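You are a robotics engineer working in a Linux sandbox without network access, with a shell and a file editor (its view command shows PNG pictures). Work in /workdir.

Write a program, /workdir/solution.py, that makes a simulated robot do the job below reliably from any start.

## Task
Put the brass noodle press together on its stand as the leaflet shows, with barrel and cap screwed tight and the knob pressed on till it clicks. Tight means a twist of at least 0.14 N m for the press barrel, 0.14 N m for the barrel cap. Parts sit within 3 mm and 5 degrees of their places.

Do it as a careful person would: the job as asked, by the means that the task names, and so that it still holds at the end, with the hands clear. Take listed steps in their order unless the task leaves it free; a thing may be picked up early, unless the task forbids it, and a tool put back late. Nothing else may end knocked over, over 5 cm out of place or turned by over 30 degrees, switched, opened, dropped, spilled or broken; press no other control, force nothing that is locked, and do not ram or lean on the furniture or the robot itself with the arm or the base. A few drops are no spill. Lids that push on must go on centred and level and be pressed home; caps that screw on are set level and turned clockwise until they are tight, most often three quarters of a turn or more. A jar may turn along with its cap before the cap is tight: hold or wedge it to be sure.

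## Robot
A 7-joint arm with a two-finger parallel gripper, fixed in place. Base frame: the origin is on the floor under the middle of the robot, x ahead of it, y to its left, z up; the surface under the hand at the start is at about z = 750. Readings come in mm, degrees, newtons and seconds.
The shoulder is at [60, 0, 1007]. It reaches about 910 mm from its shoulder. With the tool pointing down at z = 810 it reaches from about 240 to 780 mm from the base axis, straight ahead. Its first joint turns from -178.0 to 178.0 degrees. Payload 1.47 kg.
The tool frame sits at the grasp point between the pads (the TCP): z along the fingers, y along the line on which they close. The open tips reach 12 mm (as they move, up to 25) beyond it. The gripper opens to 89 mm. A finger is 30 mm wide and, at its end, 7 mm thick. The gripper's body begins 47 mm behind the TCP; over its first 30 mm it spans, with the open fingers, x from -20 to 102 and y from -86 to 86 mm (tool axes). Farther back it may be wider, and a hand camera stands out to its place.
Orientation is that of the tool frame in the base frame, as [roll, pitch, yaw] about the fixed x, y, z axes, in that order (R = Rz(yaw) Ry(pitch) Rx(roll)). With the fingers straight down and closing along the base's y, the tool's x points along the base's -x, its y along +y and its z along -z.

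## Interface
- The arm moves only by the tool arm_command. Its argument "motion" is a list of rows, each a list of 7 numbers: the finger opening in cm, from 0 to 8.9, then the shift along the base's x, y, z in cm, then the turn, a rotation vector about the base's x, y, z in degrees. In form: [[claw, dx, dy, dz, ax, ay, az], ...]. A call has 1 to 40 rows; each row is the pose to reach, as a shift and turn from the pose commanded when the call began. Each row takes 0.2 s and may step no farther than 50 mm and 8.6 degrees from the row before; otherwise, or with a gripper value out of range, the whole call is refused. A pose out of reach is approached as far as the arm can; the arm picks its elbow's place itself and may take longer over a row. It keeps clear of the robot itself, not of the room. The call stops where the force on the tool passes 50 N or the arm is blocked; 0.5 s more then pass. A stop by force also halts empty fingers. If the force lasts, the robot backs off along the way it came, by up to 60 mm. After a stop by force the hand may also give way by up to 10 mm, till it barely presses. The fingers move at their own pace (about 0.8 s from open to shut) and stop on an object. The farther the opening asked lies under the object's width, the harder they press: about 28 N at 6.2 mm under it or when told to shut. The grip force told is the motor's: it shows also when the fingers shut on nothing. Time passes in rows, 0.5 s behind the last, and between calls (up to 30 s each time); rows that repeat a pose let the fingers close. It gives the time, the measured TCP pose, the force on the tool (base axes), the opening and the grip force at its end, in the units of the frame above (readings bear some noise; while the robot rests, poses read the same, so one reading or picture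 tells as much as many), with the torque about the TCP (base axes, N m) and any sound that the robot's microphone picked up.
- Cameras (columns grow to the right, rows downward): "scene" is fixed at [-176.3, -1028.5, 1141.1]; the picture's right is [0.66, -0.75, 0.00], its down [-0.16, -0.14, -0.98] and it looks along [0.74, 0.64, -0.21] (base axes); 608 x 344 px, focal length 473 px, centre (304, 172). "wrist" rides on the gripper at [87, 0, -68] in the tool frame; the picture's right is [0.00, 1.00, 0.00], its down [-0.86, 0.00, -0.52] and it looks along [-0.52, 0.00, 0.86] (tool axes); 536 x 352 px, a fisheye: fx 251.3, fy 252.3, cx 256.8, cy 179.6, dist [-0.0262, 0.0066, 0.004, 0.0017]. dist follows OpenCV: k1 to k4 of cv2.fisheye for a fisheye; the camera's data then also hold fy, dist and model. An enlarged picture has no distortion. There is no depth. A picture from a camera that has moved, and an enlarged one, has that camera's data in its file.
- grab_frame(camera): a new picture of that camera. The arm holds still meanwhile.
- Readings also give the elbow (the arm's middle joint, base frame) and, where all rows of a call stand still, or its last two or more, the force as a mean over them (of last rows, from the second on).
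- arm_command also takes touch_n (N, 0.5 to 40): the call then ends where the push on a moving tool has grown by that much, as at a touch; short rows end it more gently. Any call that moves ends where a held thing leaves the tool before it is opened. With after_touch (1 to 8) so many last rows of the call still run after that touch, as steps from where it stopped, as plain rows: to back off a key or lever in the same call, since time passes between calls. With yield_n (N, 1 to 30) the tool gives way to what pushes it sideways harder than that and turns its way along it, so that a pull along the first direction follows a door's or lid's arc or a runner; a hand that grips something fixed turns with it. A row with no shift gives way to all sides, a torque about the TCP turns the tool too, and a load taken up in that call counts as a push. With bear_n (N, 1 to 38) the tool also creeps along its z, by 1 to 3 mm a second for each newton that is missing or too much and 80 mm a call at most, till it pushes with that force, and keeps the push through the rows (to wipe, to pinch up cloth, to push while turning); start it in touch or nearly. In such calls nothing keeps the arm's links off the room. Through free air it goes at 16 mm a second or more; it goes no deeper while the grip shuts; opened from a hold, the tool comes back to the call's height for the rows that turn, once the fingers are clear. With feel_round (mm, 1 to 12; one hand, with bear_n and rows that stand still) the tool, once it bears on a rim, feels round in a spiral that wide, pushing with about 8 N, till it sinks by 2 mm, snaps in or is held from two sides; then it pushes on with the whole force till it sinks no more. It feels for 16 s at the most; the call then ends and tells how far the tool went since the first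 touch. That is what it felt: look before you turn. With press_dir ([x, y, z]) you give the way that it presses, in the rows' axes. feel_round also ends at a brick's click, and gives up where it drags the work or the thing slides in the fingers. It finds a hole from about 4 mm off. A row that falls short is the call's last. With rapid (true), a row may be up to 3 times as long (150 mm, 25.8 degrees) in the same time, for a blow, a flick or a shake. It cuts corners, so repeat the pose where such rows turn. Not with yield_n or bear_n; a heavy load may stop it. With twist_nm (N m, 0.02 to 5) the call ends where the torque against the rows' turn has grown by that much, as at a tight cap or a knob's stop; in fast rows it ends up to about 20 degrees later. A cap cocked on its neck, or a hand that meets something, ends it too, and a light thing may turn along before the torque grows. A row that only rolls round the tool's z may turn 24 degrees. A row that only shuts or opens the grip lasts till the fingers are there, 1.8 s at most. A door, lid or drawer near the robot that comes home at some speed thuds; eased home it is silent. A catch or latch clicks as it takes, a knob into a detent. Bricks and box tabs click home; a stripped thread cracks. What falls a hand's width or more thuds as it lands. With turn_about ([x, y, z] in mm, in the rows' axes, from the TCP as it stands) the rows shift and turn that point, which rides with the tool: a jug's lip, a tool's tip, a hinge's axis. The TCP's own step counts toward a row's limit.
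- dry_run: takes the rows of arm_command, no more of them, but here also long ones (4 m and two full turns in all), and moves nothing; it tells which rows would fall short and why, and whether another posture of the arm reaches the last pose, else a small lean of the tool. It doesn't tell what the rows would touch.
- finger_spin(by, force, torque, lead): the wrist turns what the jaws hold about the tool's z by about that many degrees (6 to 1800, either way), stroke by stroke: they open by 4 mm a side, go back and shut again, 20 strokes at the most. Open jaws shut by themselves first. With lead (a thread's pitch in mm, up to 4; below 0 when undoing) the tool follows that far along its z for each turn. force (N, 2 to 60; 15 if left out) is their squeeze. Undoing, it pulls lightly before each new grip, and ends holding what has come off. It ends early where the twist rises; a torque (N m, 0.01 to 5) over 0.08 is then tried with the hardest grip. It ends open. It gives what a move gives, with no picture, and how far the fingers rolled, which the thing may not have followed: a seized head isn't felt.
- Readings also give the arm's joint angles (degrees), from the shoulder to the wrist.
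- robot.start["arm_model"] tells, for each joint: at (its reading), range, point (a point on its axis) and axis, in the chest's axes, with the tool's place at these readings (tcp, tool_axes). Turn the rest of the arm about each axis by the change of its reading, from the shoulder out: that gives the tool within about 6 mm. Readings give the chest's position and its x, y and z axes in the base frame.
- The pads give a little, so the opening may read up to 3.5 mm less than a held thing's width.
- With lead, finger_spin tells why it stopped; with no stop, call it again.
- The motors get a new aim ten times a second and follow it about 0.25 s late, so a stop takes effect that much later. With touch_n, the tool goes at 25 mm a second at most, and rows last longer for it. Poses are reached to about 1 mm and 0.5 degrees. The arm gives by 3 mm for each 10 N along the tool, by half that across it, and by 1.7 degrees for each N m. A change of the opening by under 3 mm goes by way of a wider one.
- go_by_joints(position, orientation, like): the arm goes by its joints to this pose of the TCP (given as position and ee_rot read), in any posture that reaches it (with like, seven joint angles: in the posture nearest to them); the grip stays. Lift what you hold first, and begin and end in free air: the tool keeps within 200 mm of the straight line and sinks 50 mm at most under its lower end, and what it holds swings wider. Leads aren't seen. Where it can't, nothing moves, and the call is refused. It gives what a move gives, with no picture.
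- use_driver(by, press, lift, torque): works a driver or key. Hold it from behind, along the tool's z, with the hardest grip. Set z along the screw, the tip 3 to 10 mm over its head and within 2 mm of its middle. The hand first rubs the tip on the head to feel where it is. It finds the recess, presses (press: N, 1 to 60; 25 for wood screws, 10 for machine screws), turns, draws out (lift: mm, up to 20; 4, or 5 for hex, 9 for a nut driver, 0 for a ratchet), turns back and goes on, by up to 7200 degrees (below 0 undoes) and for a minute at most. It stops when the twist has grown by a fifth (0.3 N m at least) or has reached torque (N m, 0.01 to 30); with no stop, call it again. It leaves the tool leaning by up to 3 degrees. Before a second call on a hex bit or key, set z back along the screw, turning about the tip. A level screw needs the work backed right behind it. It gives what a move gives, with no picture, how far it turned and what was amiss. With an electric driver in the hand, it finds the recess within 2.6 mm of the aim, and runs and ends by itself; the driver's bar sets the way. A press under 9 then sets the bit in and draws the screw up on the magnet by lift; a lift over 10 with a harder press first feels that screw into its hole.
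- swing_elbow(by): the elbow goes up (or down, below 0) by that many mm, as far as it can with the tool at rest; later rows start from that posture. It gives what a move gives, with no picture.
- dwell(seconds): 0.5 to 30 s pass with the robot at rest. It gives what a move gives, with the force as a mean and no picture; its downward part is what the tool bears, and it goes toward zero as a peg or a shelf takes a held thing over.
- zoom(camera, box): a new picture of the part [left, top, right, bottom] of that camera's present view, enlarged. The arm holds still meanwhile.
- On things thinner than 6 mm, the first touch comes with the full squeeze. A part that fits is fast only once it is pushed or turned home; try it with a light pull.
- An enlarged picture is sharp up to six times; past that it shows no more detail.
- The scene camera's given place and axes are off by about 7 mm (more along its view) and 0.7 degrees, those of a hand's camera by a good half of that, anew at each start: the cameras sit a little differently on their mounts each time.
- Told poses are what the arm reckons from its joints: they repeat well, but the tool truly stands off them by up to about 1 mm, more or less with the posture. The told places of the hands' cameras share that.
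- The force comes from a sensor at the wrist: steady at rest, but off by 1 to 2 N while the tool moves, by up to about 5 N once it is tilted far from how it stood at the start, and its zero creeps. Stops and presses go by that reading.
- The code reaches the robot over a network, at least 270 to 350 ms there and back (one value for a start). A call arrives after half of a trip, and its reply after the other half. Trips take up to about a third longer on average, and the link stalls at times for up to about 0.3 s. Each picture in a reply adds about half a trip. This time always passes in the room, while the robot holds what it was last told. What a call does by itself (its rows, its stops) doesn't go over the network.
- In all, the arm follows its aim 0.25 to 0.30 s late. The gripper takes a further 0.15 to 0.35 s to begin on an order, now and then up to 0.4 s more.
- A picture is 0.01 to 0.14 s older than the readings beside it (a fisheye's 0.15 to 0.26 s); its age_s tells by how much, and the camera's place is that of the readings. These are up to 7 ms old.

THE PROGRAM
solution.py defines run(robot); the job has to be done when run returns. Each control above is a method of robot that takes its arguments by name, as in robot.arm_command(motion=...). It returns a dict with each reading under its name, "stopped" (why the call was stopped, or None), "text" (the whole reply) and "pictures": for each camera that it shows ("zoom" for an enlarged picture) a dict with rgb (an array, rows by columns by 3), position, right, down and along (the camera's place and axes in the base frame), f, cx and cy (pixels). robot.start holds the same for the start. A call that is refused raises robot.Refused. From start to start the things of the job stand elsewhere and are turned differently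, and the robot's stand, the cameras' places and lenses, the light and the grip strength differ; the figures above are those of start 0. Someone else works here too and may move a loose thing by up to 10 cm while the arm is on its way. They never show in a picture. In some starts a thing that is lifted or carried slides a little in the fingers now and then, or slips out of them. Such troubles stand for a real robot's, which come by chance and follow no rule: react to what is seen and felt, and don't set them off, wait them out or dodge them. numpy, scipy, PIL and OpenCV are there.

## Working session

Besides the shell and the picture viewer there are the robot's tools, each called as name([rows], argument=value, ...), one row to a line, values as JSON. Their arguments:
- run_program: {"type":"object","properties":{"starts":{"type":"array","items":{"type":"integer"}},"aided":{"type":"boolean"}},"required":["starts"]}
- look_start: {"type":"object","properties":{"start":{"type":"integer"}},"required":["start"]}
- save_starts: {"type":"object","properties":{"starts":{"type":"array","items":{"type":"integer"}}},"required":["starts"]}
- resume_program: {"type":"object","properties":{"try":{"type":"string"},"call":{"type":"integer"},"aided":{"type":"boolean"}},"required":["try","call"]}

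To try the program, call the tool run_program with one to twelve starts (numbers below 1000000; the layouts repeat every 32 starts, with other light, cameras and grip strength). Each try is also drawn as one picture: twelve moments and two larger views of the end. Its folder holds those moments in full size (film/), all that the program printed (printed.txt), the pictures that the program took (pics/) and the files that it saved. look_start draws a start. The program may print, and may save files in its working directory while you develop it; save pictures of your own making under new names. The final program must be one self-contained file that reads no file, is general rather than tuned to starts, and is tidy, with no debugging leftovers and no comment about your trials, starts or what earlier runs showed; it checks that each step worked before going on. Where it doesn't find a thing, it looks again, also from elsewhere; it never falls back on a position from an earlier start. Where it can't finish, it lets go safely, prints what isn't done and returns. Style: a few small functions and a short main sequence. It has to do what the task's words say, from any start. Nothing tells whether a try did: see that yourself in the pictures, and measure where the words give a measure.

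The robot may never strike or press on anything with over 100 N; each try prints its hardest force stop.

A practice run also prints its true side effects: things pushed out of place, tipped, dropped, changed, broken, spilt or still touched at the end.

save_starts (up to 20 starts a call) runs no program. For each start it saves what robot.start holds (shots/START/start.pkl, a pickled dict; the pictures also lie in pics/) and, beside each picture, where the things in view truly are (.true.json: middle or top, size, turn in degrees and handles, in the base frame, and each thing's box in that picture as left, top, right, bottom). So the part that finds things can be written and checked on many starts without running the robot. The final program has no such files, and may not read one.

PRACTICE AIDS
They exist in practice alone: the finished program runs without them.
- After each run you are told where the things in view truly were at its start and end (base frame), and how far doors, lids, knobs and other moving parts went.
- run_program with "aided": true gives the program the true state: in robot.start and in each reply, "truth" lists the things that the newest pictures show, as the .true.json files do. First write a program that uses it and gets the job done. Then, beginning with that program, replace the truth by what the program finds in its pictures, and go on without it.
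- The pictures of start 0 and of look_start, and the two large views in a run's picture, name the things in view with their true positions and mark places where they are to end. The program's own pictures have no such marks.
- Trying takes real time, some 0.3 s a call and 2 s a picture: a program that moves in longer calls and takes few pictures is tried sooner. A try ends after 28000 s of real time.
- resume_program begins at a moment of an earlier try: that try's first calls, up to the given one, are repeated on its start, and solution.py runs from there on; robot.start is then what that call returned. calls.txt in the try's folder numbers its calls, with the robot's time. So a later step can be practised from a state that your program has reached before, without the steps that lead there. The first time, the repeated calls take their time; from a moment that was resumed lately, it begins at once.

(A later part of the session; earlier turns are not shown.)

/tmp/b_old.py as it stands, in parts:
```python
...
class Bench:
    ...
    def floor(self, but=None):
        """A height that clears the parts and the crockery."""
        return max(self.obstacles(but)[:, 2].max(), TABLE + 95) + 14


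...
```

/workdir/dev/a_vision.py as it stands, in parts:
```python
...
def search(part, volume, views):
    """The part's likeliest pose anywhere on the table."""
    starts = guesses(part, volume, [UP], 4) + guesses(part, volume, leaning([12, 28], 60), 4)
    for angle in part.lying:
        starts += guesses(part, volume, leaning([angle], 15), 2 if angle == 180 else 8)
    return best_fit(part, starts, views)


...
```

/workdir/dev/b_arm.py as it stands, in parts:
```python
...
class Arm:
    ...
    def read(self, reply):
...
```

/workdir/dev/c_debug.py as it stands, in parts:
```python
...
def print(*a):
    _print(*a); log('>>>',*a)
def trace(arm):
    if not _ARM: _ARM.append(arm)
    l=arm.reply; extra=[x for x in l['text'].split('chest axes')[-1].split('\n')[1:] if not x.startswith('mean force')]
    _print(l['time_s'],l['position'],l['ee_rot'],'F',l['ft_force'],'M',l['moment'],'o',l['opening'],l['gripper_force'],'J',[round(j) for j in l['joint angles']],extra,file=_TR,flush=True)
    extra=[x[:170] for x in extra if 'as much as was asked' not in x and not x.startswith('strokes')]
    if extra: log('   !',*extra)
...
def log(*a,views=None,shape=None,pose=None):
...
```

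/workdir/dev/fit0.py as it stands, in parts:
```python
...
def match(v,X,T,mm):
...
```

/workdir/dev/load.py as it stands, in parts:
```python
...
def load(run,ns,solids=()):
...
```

```bash
cd /workdir && for s in 10 12 2 5 7 9 14; do echo "== $s"; grep -E "insert|hold|Setback|pull|set down|offset" runs/011_start$s/log.txt | cut -c1-130; done
```

```text
== 10
91 offset die [-89.7 247.1 -41.3] 0.3
108 hold die 0.73 [ 0.2  0.  24.4] tilt 179.6 to -0 was [-0.3  0.  24.5] 0.73 #19
113 insert die proud 3.2
129 offset die [ 0.1  0.8 -0.2] 0.2
143 offset barrel [-111.8  327.7  -39.6] 0.2
160 hold barrel 0.59 [-0.6  0.  79.7] tilt 179.4 to -0 was [-0.3 -0.  78.3] 0.59 #28
165 insert barrel proud 6.9
183 offset barrel [-0.4 -0.1  5.6] 0.2
292 offset barrel [-0.4 -0.3 -0.6] 0.2
304 offset plunger [ -22.9   58.6 -147.7] 90.1
333 set down [562.  47. 787.] 14.9
348 offset plunger [  -3.2  388.2 -152.8] 98.3
370 set down [569.   1. 812.] 19.6
388 offset plunger [-16.2 268.4 -55.1] 0.2
403 >>> Setback: the plunger slipped out of the fingers.
495 offset plunger [ -34.6  205.3 -151.9] 93.0
527 set down [568.  14. 830.] 14.3
544 offset plunger [-15.6 286.8 -54.7] 0.3
560 hold plunger 0.43 [ -0.7   0.  110.5] tilt 179.7 to -0 was [ -0.2  -0.  110.2] 0.43 #70
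570 insert plunger proud 0.1
586 offset plunger [-0.4  0.2 -0.7] 0.2
601 offset cap [-155.   412.8 -124.4] 14.4
615 >>> Setback: the cap slipped out of the fingers.
718 offset cap [-152.5  409.6 -123.1] 15.1
737 hold cap 0.36 [-3.8 -0.  27.5] tilt 178.7 to 0 was [ 0.1  0.  24.7] 0.36 #100
744 insert cap proud 21.9
762 insert cap proud 21.6
766 hold cap 0.65 [-1.1 -0.  25. ] tilt 176.2 to 0 was [-3.8 -0.  27.5] 0.65 #102
773 insert cap proud 6.5
789 offset cap [-0.2 -0.1  6.3] 0.4
895 offset cap [-0.3 -0.   0.2] 0.4
908 offset knob [-118.9  118.7 -185.5] 179.7
936 set down [561. -11. 785.] 12.0
954 offset knob [ -18.4  260.1 -165. ] 89.8
979 set down [561. -13. 788.] 11.5
996 offset knob [ -23.4  268.7 -158.6] 0.4
1011 >>> Setback: the knob slipped out of the fingers.
1096 offset knob [ -60.5  136.9 -166.7] 0.4
1114 hold knob 0.49 [-2.1 -0.  37. ] tilt 179.4 to 0 was [-0.4  0.  35.6] 0.49 #140
1119 insert knob proud 10.6
1124 insert knob proud -1.1
1140 offset knob [ 0.1 -0.1 -0.8] 1.9
1165 pull 2.99
1181 offset knob [ 0.1  0.2 -0.9] 1.5
== 12
96 offset die [-101.8  230.5  -41.1] 0.2
112 hold die 0.77 [ 0.6  0.  24.2] tilt 179.6 to -0 was [ 0.1  0.  24.1] 0.77 #19
117 insert die proud 2.2
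133 offset die [ 0.7 -0.4 -0.4] 0.1
147 offset barrel [-144.5  135.1  -43.5] 8.8
162 hold barrel 0.50 [-0.4 -0.  84. ] tilt 179.7 to 0 was [ 0.2 -0.  78.2] 0.5 #28
167 insert barrel proud 6.7
184 offset barrel [ 0.3 -0.1  5.5] 0.1
292 offset barrel [ 0.2 -0.1 -0.3] 0.1
307 offset plunger [-66.9 432.  -54.3] 0.2
328 hold plunger 0.41 [ -2.   -0.  118.5] tilt 179.4 to 0 was [ -0.4   0.  110.2] 0.41 #40
338 insert plunger proud 0.8
354 offset plunger [ 0.6 -0.3 -0.3] 0.1
368 offset cap [-152.1  431.4 -122.2] 0.3
388 hold cap 0.52 [-1.9 -0.  33.1] tilt 178.0 to 0 was [-0.6 -0.  25. ] 0.36 #49
395 insert cap proud 5.5
411 offset cap [ 0.4 -0.1  5.5] 0.8
518 offset cap [ 0.2 -0.1 -0.6] 0.9
534 offset knob [  19.3  529.2 -171.6] 63.1
560 set down [553.  82. 789.] 11.7
577 offset knob [ -52.9  357.6 -159.3] 0.9
597 hold knob 0.61 [-0.5  0.  39.2] tilt 179.0 to 0 was [ 0.1  0.  35.8] 0.61 #65
603 insert knob proud -0.7
619 offset knob [ 0.8  0.2 -1.7] 1.8
645 pull 3.71
661 offset knob [ 0.9 -0.3 -1.8] 0.8
== 2
187 offset die [-64.8 206.4 -41.1] 0.1
204 hold die 0.64 [ 0.9 -0.  25.6] tilt 179.2 to 0 was [ 0.1 -0.  24.6] 0.64 #34
208 insert die proud 1.1
225 offset die [-0.3  0.6 -0.2] 0.3
239 offset barrel [ 34.4 496.7 -43.7] 10.1
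255 >>> Setback: the barrel slipped out of the fingers.
368 offset barrel [ 37.7 497.  -44.3] 10.2
383 >>> Setback: the barrel slipped out of the fingers.
480 offset barrel [ 34.3 497.8 -43.4] 10.0
505 set down [585. -58. 839.] 23.0
520 offset barrel [-87.  184.4 -35.7] 7.6
539 hold barrel 0.60 [ 1.9  0.  78.6] tilt 178.8 to -180 was [ 0.8 -0.  78.3] 0.6 #86
544 insert barrel proud 6.1
560 offset barrel [ 0.3 -0.4  5.4] 0.1
667 offset barrel [ 0.1 -0.5 -0.2] 0.2
681 offset plunger [ 39.2 284.5 -54.6] 0.1
699 hold plunger 0.38 [1.0e-01 0.0e+00 1.1e+02] tilt 179.0 to -0 was [ -0.3  -0.  109.6] 0.38 #98
709 insert plunger proud 1.2
725 offset plunger [-0.3 -0.6 -0.6] 0.5
739 offset cap [ -94.9  446.5 -122.3] 0.5
758 hold cap 0.68 [-0.8 -0.  25.7] tilt 179.1 to 0 was [ 0.   0.  24.7] 0.68 #107
765 insert cap proud 5.6
781 offset cap [-0.  -0.3  5.7] 0.9
884 offset cap [ 0.2 -0.4 -0. ] 0.2
898 offset knob [  41.3  373.4 -159.2] 0.5
924 hold knob 0.56 [-1.4 -0.  39.2] tilt 179.4 to -0 was [-0.2  0.  35.1] 0.56 #119
930 insert knob proud -0.8
946 offset knob [ 0.4 -0.1 -1.1] 1.3
971 pull 3.44
989 offset knob [ 1.  -0.5 -1.2] 0.7
== 5
96 offset die [-18.  225.  -41.2] 0.2
111 hold die 0.60 [-1.3 -0.  25.8] tilt 178.4 to 0 was [ 0.3  0.  24.1] 0.6 #19
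116 insert die proud 1.3
133 offset die [1.1 0.7 0.3] 2.1
148 offset barrel [-33.3 480.4 -39.3] 0.1
167 hold barrel 0.55 [ 0.4  0.  78.4] tilt 179.8 to -0 was [ 0.1  0.  78.7] 0.55 #28
173 insert barrel proud 6.4
189 offset barrel [-0.2 -0.3  5.8] 0.1
300 offset barrel [-0.  -0.2 -0.2] 0.1
312 offset plunger [ -8.  125.7 -63. ] 0.1
331 hold plunger 0.24 [ -1.1  -0.  111. ] tilt 179.1 to -180 was [ -0.2   0.  109.2] 0.24 #40
341 insert plunger proud -1.0
358 offset plunger [-0.1 -0.8 -0.3] 0.2
372 offset cap [ -45.1  378.5 -122.6] 0.9
390 hold cap 0.54 [-0.3 -0.  25.2] tilt 178.9 to 0 was [-0.5 -0.  24.1] 0.54 #49
398 insert cap proud 4.5
414 offset cap [ 0.1 -0.3  5.4] 0.7
519 offset cap [ 0.  -0.3 -0.4] 0.4
536 offset knob [  76.4  439.5 -159.5] 1.8
564 hold knob 0.36 [-1.9 -0.  35.4] tilt 179.1 to 0 was [-0.7  0.  34.9] 0.36 #61
570 insert knob proud 10.8
574 insert knob proud -1.4
591 offset knob [ 0.3 -0.6 -1.8] 0.6
618 pull 3.14
634 offset knob [ 0.5 -0.7 -1.4] 0.6
== 7
90 offset die [-75.  276.5 -41.5] 0.2
103 >>> Setback: the die slipped out of the fingers.
199 offset die [-84.6  90.9 -56.8] 0.1
215 hold die 0.79 [-0.2  0.  25.1] tilt 179.4 to -0 was [-0.4 -0.  24.8] 0.79 #37
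219 insert die proud 1.7
235 offset die [ 0.1 -0.1 -0.4] 0.3
247 offset barrel [  1.3 222.6 -39.8] 0.1
263 hold barrel 0.50 [-0.   0.  77.1] tilt 179.6 to -0 was [ 0.1  0.  78.1] 0.5 #46
268 insert barrel proud 6.6
283 offset barrel [ 0.2 -0.2  5.8] 0.1
392 offset barrel [ 0.1 -0.2 -0.2] 0.1
406 offset plunger [  6.5 382.7 -54.4] 0.0
426 hold plunger 0.33 [  0.2   0.  110.3] tilt 179.8 to 0 was [1.000e-01 0.000e+00 1.101e+02] 0.33 #58
436 insert plunger proud 0.4
451 offset plunger [ 0.1 -0.1 -0.3] 0.0
467 offset cap [   7.6  559.2 -125.6] 10.0
488 hold cap 0.63 [ 0.3  0.  25.3] tilt 179.9 to -0 was [ 0.4 -0.  24.5] 0.63 #67
494 insert cap proud 6.1
510 offset cap [ 0.2 -0.2  5.5] 1.4
616 offset cap [ 0.2 -0.1 -0.1] 1.1
631 offset knob [-113.3  343.3 -159.2] 1.1
654 hold knob 0.64 [-0.4 -0.  36.2] tilt 179.1 to 0 was [ 0.2  0.  36.3] 0.64 #79
659 insert knob proud 0.0
675 offset knob [ 0.5 -0.2 -1.7] 0.5
700 pull 2.84
716 offset knob [ 0.4 -0.4 -1.2] 3.3
== 9
93 offset die [-118.2  246.6  -41.1] 0.2
106 hold die 0.79 [ 0.7 -0.  24.7] tilt 179.7 to 0 was [ 0.3  0.  24.3] 0.79 #19
111 insert die proud 2.1
127 offset die [-0.5 -0.  -0.2] 0.4
141 offset barrel [-21.  298.2 -39.4] 0.0
156 hold barrel 0.41 [-1.   0.  79.6] tilt 179.8 to -0 was [-0.5 -0.  77. ] 0.41 #28
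162 insert barrel proud 5.9
178 offset barrel [ 0.5 -0.   5.5] 0.2
287 offset barrel [ 0.4 -0.2 -0.5] 0.1
302 offset plunger [ -3.4 440.6 -54.2] 0.2
324 hold plunger 0.54 [ -0.5  -0.  111.9] tilt 179.7 to 0 was [  0.    0.  110.4] 0.54 #40
334 insert plunger proud -0.9
350 offset plunger [ 0.5  0.2 -0.3] 0.3
366 offset cap [-192.   337.7 -124.6] 11.5
385 hold cap 0.63 [-0.6 -0.  25.4] tilt 179.5 to 0 was [ 0.1 -0.  24.8] 0.63 #49
392 insert cap proud 6.4
407 offset cap [ 0.4 -0.1  5.5] 0.9
512 offset cap [ 0.4 -0.2 -0.4] 0.2
529 offset knob [-136.8  469.8 -159.3] 0.9
552 hold knob 0.53 [-1.3  0.  36.6] tilt 178.5 to 0 was [ 0.1 -0.  36.4] 0.53 #61
558 insert knob proud -0.3
574 offset knob [ 0.9  0.4 -1.7] 1.4
600 pull 2.93
617 offset knob [ 1.1  0.1 -1.5] 0.8
== 14
92 offset die [-123.7  250.   -41.4] 0.1
105 hold die 0.70 [-0.3  0.  25.4] tilt 179.3 to -0 was [-0.6 -0.  25.2] 0.7 #19
110 insert die proud 1.8
126 offset die [ 0.1  0.  -0.8] 0.2
139 offset barrel [  8.4 169.2 -42.9] 14.5
154 hold barrel 0.57 [-0.  -0.  78.7] tilt 179.7 to 0 was [-0.2 -0.  78.4] 0.57 #28
159 insert barrel proud 5.7
175 offset barrel [0.1 0.1 5.4] 0.1
284 offset barrel [ 0.   0.  -0.3] 0.0
297 offset plunger [-21.5 303.4 -54.4] 0.2
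316 hold plunger 0.31 [ -0.6  -0.  111.2] tilt 179.7 to -0 was [ -0.3  -0.  109.9] 0.31 #40
325 insert plunger proud -0.6
341 offset plunger [ 0.9 -0.4 -0.9] 0.1
358 offset cap [ -92.6  529.6 -125.5] 11.4
377 hold cap 0.65 [-0.3 -0.  25.5] tilt 179.8 to -0 was [-0.4  0.  24.3] 0.65 #49
384 insert cap proud 5.0
400 offset cap [0.2 0.2 5.2] 1.8
503 offset cap [ 0.1  0.2 -0.8] 1.3
517 offset knob [-116.9  148.7 -167.2] 1.4
535 hold knob 0.62 [-0.5  0.  37. ] tilt 179.1 to -0 was [-0.1  0.  35.9] 0.62 #61
540 insert knob proud -1.2
556 offset knob [ 0.6 -0.5 -1.7] 2.1
582 pull 3.65
598 offset knob [ 0.7  0.1 -2. ] 0.5
```

```bash
cd /workdir && cat > /tmp/j.py <<'E'
import re,sys,glob,numpy as np,ast
for f in sorted(glob.glob('runs/01[01]_start*/trace.txt')):
    J=[];T=[]
    for l in open(f):
        m=re.search(r' J (\[[^\]]*\])',l)
        if m: J.append(ast.literal_eval(m.group(1))); T.append(float(l.split()[0]))
    J=np.array(J); T=np.array(T)
    flips=T[1:][np.sign(J[1:,2])!=np.sign(J[:-1,2])]
    print(f[5:18],'min',J.min(0),'max',J.max(0),'flips',flips.round()[:12])
E
python3 /tmp/j.py; awk '$1<=100' runs/011_start3/trace.txt | sed -E 's/F \[.*\] o/o/' | cut -c1-140; python3 - <<'E'
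import pickle
s=pickle.load(open('/workdir/shots/0/start.pkl','rb'))
print(s['arm_model'])
E
```

```text
010_start1/tr min [ -42  -36 -106   55  -65   30 -157] max [ 89  60  32 141  60 107 161] flips [347. 368. 377. 448. 470. 475. 659. 680. 688. 703. 720. 725.]
010_start10/t min [ -40  -39  -78   38  -64    8 -140] max [ 87  63  33 158  49 102 152] flips [ 41.  59.  63. 384. 395. 414. 426. 448. 479. 500. 524. 544.]
010_start11/t min [ -62  -32  -61   61  -22    8 -140] max [ 48  48  41 161  36  89 133] flips [  6.  43.  56.  62. 253. 257. 262. 267. 436. 454. 493. 499.]
010_start12/t min [ -52  -68  -95   74  -58   34 -143] max [ 80  39  36 134  32  95 137] flips [  6.  44.  62.  67. 172. 178.]
010_start13/t min [ -55 -101 -149   71  -67   34 -139] max [168  49  38 134  32 100 155] flips [  6.  44.  62.  67. 185. 230. 239. 253. 409. 415.]
010_start2/tr min [ -37  -87 -152   41  -75   44 -152] max [156  52  20 113  28 114 149] flips [  4.  71.  97. 137. 143. 179. 183. 306. 312. 339. 360. 361.]
010_start3/tr min [ -44  -57 -153   45  -56   32 -138] max [154  55  40 122  21 106 159] flips [ 40.  52.  62. 119. 134. 151. 157. 187. 215. 239. 247. 262.]
010_start4/tr min [ -32  -15  -75   48   -6    7 -140] max [ 32  55  23 153  35  86 145] flips [  6.  42. 179. 197. 214. 219. 342. 352. 605. 610.]
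011_start10/t min [ -70  -37 -150   61  -42   11 -148] max [154  64  66 156  55 109 152] flips [ 59.  86.  97. 124. 292. 300. 316. 326. 899. 908.]
011_start12/t min [ -86  -15  -64   50  -27   30 -125] max [ 45  59  84 139  37  90 140] flips [  7. 128. 292. 327. 344. 349. 518. 534. 541. 615. 628. 657.]
011_start14/t min [ -87  -20  -56   59  -26   30 -126] max [ 28  38  86 145  31  90 151] flips [ 63.  82.  92. 284. 316. 332. 337. 358. 375. 503. 523. 529.]
011_start2/tr min [ -43   -5  -59   40  -25   41 -152] max [ 33  59  38 118  27  90 134] flips [  5.  62.  82.  99. 112. 125. 129. 155. 187. 193. 220. 234.]
011_start3/tr min [-176  -79  -20   47  -50   50 -160] max [ -4  62 120 129  81 124 159] flips [1235. 1239. 1262. 1314. 1319. 1323. 1422. 1439.]
011_start5/tr min [-109  -12  -46   62  -36   33 -130] max [ 20  40  99 129  23  96 144] flips [  7. 133. 139. 184. 189. 195. 234. 300. 308. 321. 331. 334.]
011_start7/tr min [ -66  -38  -88   58  -16   29 -148] max [ 66  51  56 153  47  95 143] flips [ 55. 392. 397. 425. 442. 447. 463. 467. 484. 616. 652. 666.]
011_start9/tr min [ -85  -32  -75   51  -28    9 -131] max [ 52  51  94 160  49  94 151] flips [ 64.  84. 106. 118. 123. 141. 156. 287. 302. 308. 322. 340.]
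0.0 [449.6, -108.4, 1026.9] [-180.0, 0.1, 179.9] o 88.9 0.0 J [-43, -16, 24, 122, 7, 73, 159] []
1.1 [449.6, -108.4, 1026.9] [-180.0, 0.1, 179.9] o 88.9 0.1 J [-43, -16, 24, 122, 7, 73, 159] []
2.1 [449.1, -108.2, 1037.1] [-180.0, 0.1, 179.9] o 88.9 0.1 J [-43, -16, 24, 120, 7, 74, 159] []
6.0 [533.6, 126.6, 1099.3] [179.9, -0.1, -110.2] o 88.9 0.0 J [-22, 4, 38, 92, -2, 85, 127] []
10.9 [601.1, 144.7, 1099.0] [179.9, -11.8, 15.2] o 88.9 0.1 J [-36, 11, 57, 91, -11, 72, 7] []
15.9 [533.4, 126.9, 1100.5] [-179.9, 0.1, 139.9] o 88.9 0.1 J [-59, 23, 91, 91, -23, 90, -108] []
19.6 [539.2, -101.7, 1100.5] [-180.0, -0.1, 113.0] o 88.9 0.1 J [-86, 26, 93, 90, -26, 91, -106] []
24.7 [607.4, -116.7, 1099.3] [180.0, -12.2, -11.9] o 88.9 0.1 J [-65, 11, 60, 91, -11, 71, 7] []
29.9 [540.1, -101.8, 1099.2] [-179.9, 0.0, -136.9] o 88.9 0.0 J [-50, 4, 40, 92, -2, 85, 127] []
32.8 [446.1, -302.1, 1100.3] [-180.0, 0.4, -163.1] o 88.9 0.0 J [-61, 3, 24, 92, -1, 85, 126] []
38.0 [501.2, -344.5, 1099.3] [-180.0, -12.1, -37.9] o 88.9 0.1 J [-73, 8, 38, 91, -6, 70, 4] []
42.8 [446.0, -301.6, 1099.0] [179.8, -0.3, 87.2] o 88.9 0.0 J [-91, 4, 55, 92, -3, 85, -123] []
47.4 [575.0, -342.3, 965.0] [-179.9, -0.2, 106.3] o 88.9 0.1 J [-66, 39, 50, 75, -29, 79, -124] []
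51.1 [606.5, -293.1, 965.6] [-179.9, 0.3, 36.6] o 88.9 0.0 J [-54, 36, 38, 75, -22, 77, -53] []
55.1 [577.7, -341.1, 965.6] [-179.9, -0.1, -33.1] o 88.9 0.1 J [-52, 32, 26, 76, -14, 75, 8] []
58.8 [545.9, -384.8, 964.2] [179.9, 0.3, -103.3] o 88.9 0.0 J [-48, 31, 14, 76, -7, 74, 69] []
62.7 [578.1, -338.1, 964.1] [179.7, -0.1, -173.5] o 88.9 0.1 J [-36, 30, 4, 76, -2, 74, 142] []
84.3 [621.8, -376.1, 913.0] [-179.9, 0.2, -49.6] o 66.0 0.0 J [-45, 49, 22, 57, -17, 77, 23] []
88.5 [650.4, -400.9, 856.0] [-179.9, -15.1, 30.3] o 66.0 0.0 J [-58, 59, 40, 58, -21, 65, -59] []
91.6 [657.8, -396.7, 823.4] [-179.8, -15.0, 29.8] o 66.0 0.2 J [-57, 62, 38, 58, -22, 62, -59] []
93.7 [658.1, -396.7, 823.5] [-179.8, -15.0, 29.6] o 53.6 27.8 J [-57, 62, 38, 58, -22, 62, -58] []
97.2 [620.5, -332.0, 832.0] [179.9, -15.3, 30.5] o 9.9 27.4 J [-67, 48, 43, 87, -22, 50, -53] ['stopped in row 10: the held thing left the t
99.3 [620.5, -331.8, 832.1] [179.9, -15.3, 30.4] o 22.9 0.1 J [-67, 48, 43, 87, -22, 50, -53] []
{'at': [89.91, -34.93, -71.58, 114.28, -33.42, 80.05, -151.47], 'range': [[-175.0, 175.0], [-116.0, 118.0], [-175.0, 175.0], [-3.0, 181.0], [-175.0, 175.0], [-95.0, 178.0], [-175.0, 175.0]], 'point': [[60.0, 0.0, 0.0], [60.0, 0.0, 0.0], [59.7, -167.8, 240.2], [109.6, -154.2, 249.7], [436.2, -25.4, 254.4], [436.2, -25.4, 254.4], [503.0, 11.0, 157.5]], 'axis': [[0.0, 0.0, 1.0], [-1.0, 0.0015, 0.0], [-0.0009, -0.5726, 0.8198], [-0.3149, 0.7783, 0.5432], [0.8655, 0.4704, -0.1722], [-0.4774, 0.8787, 0.0008], [0.0001, 0.001, -1.0]], 'slides': [False, False, False, False, False, False, False], 'tcp': [503.0, 11.1, 7.7], 'tool_axes': [[-1.0, 0.0002, -0.0001], [0.0002, 1.0, 0.001], [0.0001, 0.001, -1.0]]}
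```

```bash
cd /workdir
cat > /tmp/h.py <<'E'
import re,glob,numpy as np
for part in ['die','barrel','plunger','cap','knob']:
  print(part)
  for f in sorted(glob.glob('runs/0[01][019]_start*/log.txt')):
    L=open(f).read().split('\n')
    for i,l in enumerate(L):
        m=re.match(r'\d+ hold '+part+r' (\S+) \[(.*?)\] tilt (\S+) to (\S+) was \[(.*?)\]',l)
        if m:
            a=np.array(m.group(2).split(),float); b=np.array(m.group(5).split(),float)
            ray=a-[86.5,0,-68]; ray/=np.linalg.norm(ray); d=a-b
            t=-d[0]/ray[0]
            print('  ',f[5:16],m.group(1),'d',d[[0,2]].round(1),'tilt',round(180-float(m.group(3)),1),m.group(4),'t',round(t,1),'dz after',round(d[2]+t*ray[2],1),'|',[x.split()[-1] for x in L[i+1:i+4] if 'proud' in x])
E
python3 /tmp/h.py; sed -n 1,3p runs/011_start3/calls.txt | cut -c1-200; grep -n "56[0-9]\.[0-9] s\|at 56" runs/011_start3/calls.txt | cut -c1-300 | head; cat dev/ed.py
```

```text
die
   009_start0/ 0.63 d [0.4 2. ] tilt 1.2 -0 t 0.6 dz after 2.4 | ['-0.2']
   010_start1/ 0.68 d [-0.9  1.5] tilt 0.8 0 t -1.3 dz after 0.5 | ['0.3']
   010_start10 0.72 d [0.2 0.2] tilt 0.4 -0 t 0.3 dz after 0.4 | ['2.3']
   010_start11 0.63 d [0.2 1.4] tilt 0.4 0 t 0.3 dz after 1.6 | ['1.2']
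   010_start11 0.71 d [1.  2.3] tilt 2.3 -180 t 1.5 dz after 3.4 | ['-0.4']
   010_start13 0.76 d [ 0.3 -0.1] tilt 0.3 0 t 0.4 dz after 0.2 | ['1.7']
   010_start2/ 0.80 d [0.3 0.8] tilt 0.1 180 t 0.4 dz after 1.1 | ['0.8']
   010_start4/ 0.60 d [-0.8  2.1] tilt 1.2 -0 t -1.2 dz after 1.2 | ['0.1']
   011_start10 0.73 d [ 0.5 -0.1] tilt 0.4 -0 t 0.7 dz after 0.4 | ['3.2']
   011_start12 0.77 d [0.5 0.1] tilt 0.4 -0 t 0.7 dz after 0.6 | ['2.2']
   011_start14 0.70 d [0.3 0.2] tilt 0.7 -0 t 0.4 dz after 0.5 | ['1.8']
   011_start2/ 0.64 d [0.8 1. ] tilt 0.8 0 t 1.2 dz after 1.9 | ['1.1']
   011_start3/ 0.58 d [-2.   2.3] tilt 2.0 0 t -2.9 dz after 0.2 | ['-0.6']
   011_start3/ 0.73 d [-0.1  0.8] tilt 0.1 0 t -0.1 dz after 0.7 | ['0.3']
   011_start5/ 0.60 d [-1.6  1.7] tilt 1.6 0 t -2.3 dz after -0.0 | ['1.3']
   011_start7/ 0.79 d [0.2 0.3] tilt 0.6 -0 t 0.3 dz after 0.5 | ['1.7']
   011_start9/ 0.79 d [0.4 0.4] tilt 0.3 0 t 0.6 dz after 0.8 | ['2.1']
barrel
   009_start0/ 0.61 d [0.4 0.2] tilt 0.5 -0 t 0.8 dz after 0.9 | ['6.4']
   010_start1/ 0.59 d [-0.5  0.4] tilt 0.1 180 t -1.0 dz after -0.4 | ['6.1']
   010_start10 0.60 d [ 0.4 -0.7] tilt 0.4 -0 t 0.8 dz after -0.0 | ['6.9']
   010_start11 0.37 d [ 1.5 -0.4] tilt 0.5 180 t 2.9 dz after 2.1 | ['6.4']
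   010_start13 0.47 d [ 0.1 -0.3] tilt 0.1 -0 t 0.2 dz after -0.1 | ['6.3']
   010_start2/ 0.62 d [-0.2  0.1] tilt 0.2 -0 t -0.4 dz after -0.2 | ['6.3']
   010_start3/ 0.58 d [-0.1 -0.1] tilt 0.1 0 t -0.2 dz after -0.3 | ['6.6']
   010_start4/ 0.48 d [-1.8 -0.1] tilt 1.7 -0 t -3.4 dz after -3.0 | ['6.0']
   011_start10 0.59 d [-0.3  1.4] tilt 0.6 -0 t -0.6 dz after 0.9 | ['6.9']
   011_start12 0.50 d [-0.6  5.8] tilt 0.3 0 t -1.2 dz after 4.8 | ['6.7']
   011_start14 0.57 d [0.2 0.3] tilt 0.3 0 t 0.4 dz after 0.6 | ['5.7']
   011_start2/ 0.60 d [1.1 0.3] tilt 1.2 -180 t 2.2 dz after 2.2 | ['6.1']
   011_start3/ 0.41 d [-0.3  0.6] tilt 0.1 0 t -0.6 dz after 0.1 | ['6.3']
   011_start5/ 0.55 d [ 0.3 -0.3] tilt 0.2 -0 t 0.6 dz after 0.2 | ['6.4']
   011_start7/ 0.50 d [-0.1 -1. ] tilt 0.4 -0 t -0.2 dz after -1.2 | ['6.6']
   011_start9/ 0.41 d [-0.5  2.6] tilt 0.2 -0 t -1.0 dz after 1.8 | ['5.9']
plunger
   009_start0/ 0.28 d [0.5 0.7] tilt 0.1 0 t 1.2 dz after 1.7 | ['76.5', '-0.1']
   010_start1/ 0.55 d [1.1 0.6] tilt 0.3 -180 t 2.5 dz after 2.9 | ['-0.0']
   010_start10 0.55 d [-0.7  1. ] tilt 0.1 -180 t -1.6 dz after -0.4 | ['0.0']
   010_start11 0.47 d [0.1 2.1] tilt 0.1 180 t 0.2 dz after 2.3 | ['-1.0']
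   010_start13 0.43 d [ 0.3 -0.2] tilt 0.0 0 t 0.7 dz after 0.4 | ['0.3']
   010_start2/ 0.52 d [0.3 0.9] tilt 0.2 0 t 0.7 dz after 1.5 | ['4.3', '4.8', '4.1']
   010_start2/ 0.40 d [4.9 1.8] tilt 0.9 -180 t 11.8 dz after 12.6 | ['1.9']
   010_start3/ 0.33 d [-0.9  1. ] tilt 0.3 -0 t -2.1 dz after -0.9 | ['-2.1']
   010_start4/ 0.39 d [-1.8  2.3] tilt 7.1 0 t -4.1 dz after -1.4 | ['0.7']
   011_start10 0.43 d [-0.5  0.3] tilt 0.3 -0 t -1.1 dz after -0.7 | ['0.1']
   011_start12 0.41 d [-1.6  8.3] tilt 0.6 0 t -3.7 dz after 4.9 | ['0.8']
   011_start14 0.31 d [-0.3  1.3] tilt 0.3 -0 t -0.7 dz after 0.7 | ['-0.6']
   011_start2/ 0.38 d [0.4 0.4] tilt 1.0 -0 t 0.9 dz after 1.2 | ['1.2']
   011_start3/ 0.45 d [0.  0.6] tilt 0.2 -0 t 0.0 dz after 0.6 | ['84.4', '79.3', '79.2']
   011_start3/ 0.44 d [ 2.1 -3.2] tilt 0.6 -0 t 4.8 dz after 1.1 | ['84.7', '82.1', '81.7']
   011_start3/ 0.46 d [ 0.1 -0.8] tilt 0.6 -0 t 0.2 dz after -0.6 | ['84.5', '82.3', '82.1']
   011_start5/ 0.24 d [-0.9  1.8] tilt 0.9 -180 t -2.0 dz after -0.0 | ['-1.0']
   011_start7/ 0.33 d [0.1 0.2] tilt 0.2 0 t 0.2 dz after 0.4 | ['0.4']
   011_start9/ 0.54 d [-0.5  1.5] tilt 0.3 0 t -1.1 dz after 0.5 | ['-0.9']
cap
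   009_start0/ 0.67 d [0.7 1. ] tilt 1.0 -0 t 1.0 dz after 1.8 | ['5.6']
   010_start1/ 0.59 d [-0.9  1.3] tilt 1.0 0 t -1.3 dz after 0.3 | ['5.5']
   010_start10 0.62 d [-1.   1.1] tilt 0.1 0 t -1.5 dz after 0.0 | ['5.8']
   010_start11 0.55 d [0.2 1.5] tilt 0.9 0 t 0.3 dz after 1.7 | ['4.8']
   010_start13 0.64 d [-0.5  0.4] tilt 0.9 0 t -0.7 dz after -0.1 | ['7.0']
   010_start2/ 0.58 d [-0.4  1.5] tilt 1.0 0 t -0.6 dz after 1.1 | ['5.0']
   010_start4/ 0.59 d [-0.7  1.3] tilt 0.7 0 t -1.0 dz after 0.5 | ['9.2', '5.1']
   011_start10 0.36 d [-3.9  2.8] tilt 1.3 0 t -5.7 dz after -1.3 | ['21.9', '21.6']
   011_start10 0.65 d [ 2.7 -2.5] tilt 3.8 0 t 3.9 dz after 0.4 | ['6.5']
   011_start12 0.52 d [-1.3  8.1] tilt 2.0 0 t -2.0 dz after 6.6 | ['5.5']
   011_start14 0.65 d [0.1 1.2] tilt 0.2 -0 t 0.1 dz after 1.3 | ['5.0']
   011_start2/ 0.68 d [-0.8  1. ] tilt 0.9 0 t -1.2 dz after 0.1 | ['5.6']
   011_start5/ 0.54 d [0.2 1.1] tilt 1.1 0 t 0.3 dz after 1.3 | ['4.5']
   011_start7/ 0.63 d [-0.1  0.8] tilt 0.1 -0 t -0.1 dz after 0.7 | ['6.1']
   011_start9/ 0.63 d [-0.7  0.6] tilt 0.5 0 t -1.0 dz after -0.2 | ['6.4']
knob
   009_start0/ 0.61 d [-1.5  1.4] tilt 0.8 -0 t -2.3 dz after -0.4 | ['-1.1']
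   010_start1/ 0.57 d [-1.6  1. ] tilt 0.9 0 t -2.5 dz after -0.9 | ['-0.9']
   010_start11 0.43 d [-0.4  1.3] tilt 0.5 0 t -0.6 dz after 0.8 | ['10.4', '-1.4']
   010_start13 0.58 d [0.  0.6] tilt 0.7 0 t 0.0 dz after 0.6 | ['0.7']
   010_start2/ 0.65 d [-1.3  0.7] tilt 0.9 -0 t -2.0 dz after -0.8 | ['-1.1']
   010_start4/ 0.54 d [-1.8  1.4] tilt 0.9 0 t -2.8 dz after -0.7 | ['-0.9']
   011_start10 0.49 d [-1.7  1.4] tilt 0.6 0 t -2.6 dz after -0.6 | ['10.6', '-1.1']
   011_start12 0.61 d [-0.6  3.4] tilt 1.0 0 t -1.0 dz after 2.7 | ['-0.7']
   011_start14 0.62 d [-0.4  1.1] tilt 0.9 -0 t -0.6 dz after 0.6 | ['-1.2']
   011_start2/ 0.56 d [-1.2  4.1] tilt 0.6 -0 t -1.9 dz after 2.6 | ['-0.8']
   011_start5/ 0.36 d [-1.2  0.5] tilt 0.9 0 t -1.8 dz after -0.9 | ['10.8', '-1.4']
   011_start7/ 0.64 d [-0.6 -0.1] tilt 0.9 0 t -0.9 dz after -0.8 | ['0.0']
   011_start9/ 0.53 d [-1.4  0.2] tilt 1.5 0 t -2.2 dz after -1.5 | ['-0.3']
1 1.1 s arm_command
2 2.1 s arm_command
3 6.0 s arm_command
200:200 560.6 s arm_command
201:201 560.9 s zoom
202:202 561.5 s zoom
203:203 562.8 s arm_command
204:204 564.6 s arm_command
def sub(s,a,b):
    assert s.count(a)==1,(s.count(a),a); return s.replace(a,b)
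def between(s,a,b,new):
    i=s.index(a); j=s.index(b,i) if b else len(s); return s[:i]+new+s[j:]
A=open('/workdir/dev/a_vision.py').read(); B=open('/workdir/dev/b_arm.py').read()
def save(): open('/workdir/dev/a_vision.py','w').write(A); open('/workdir/dev/b_arm.py','w').write(B)
```

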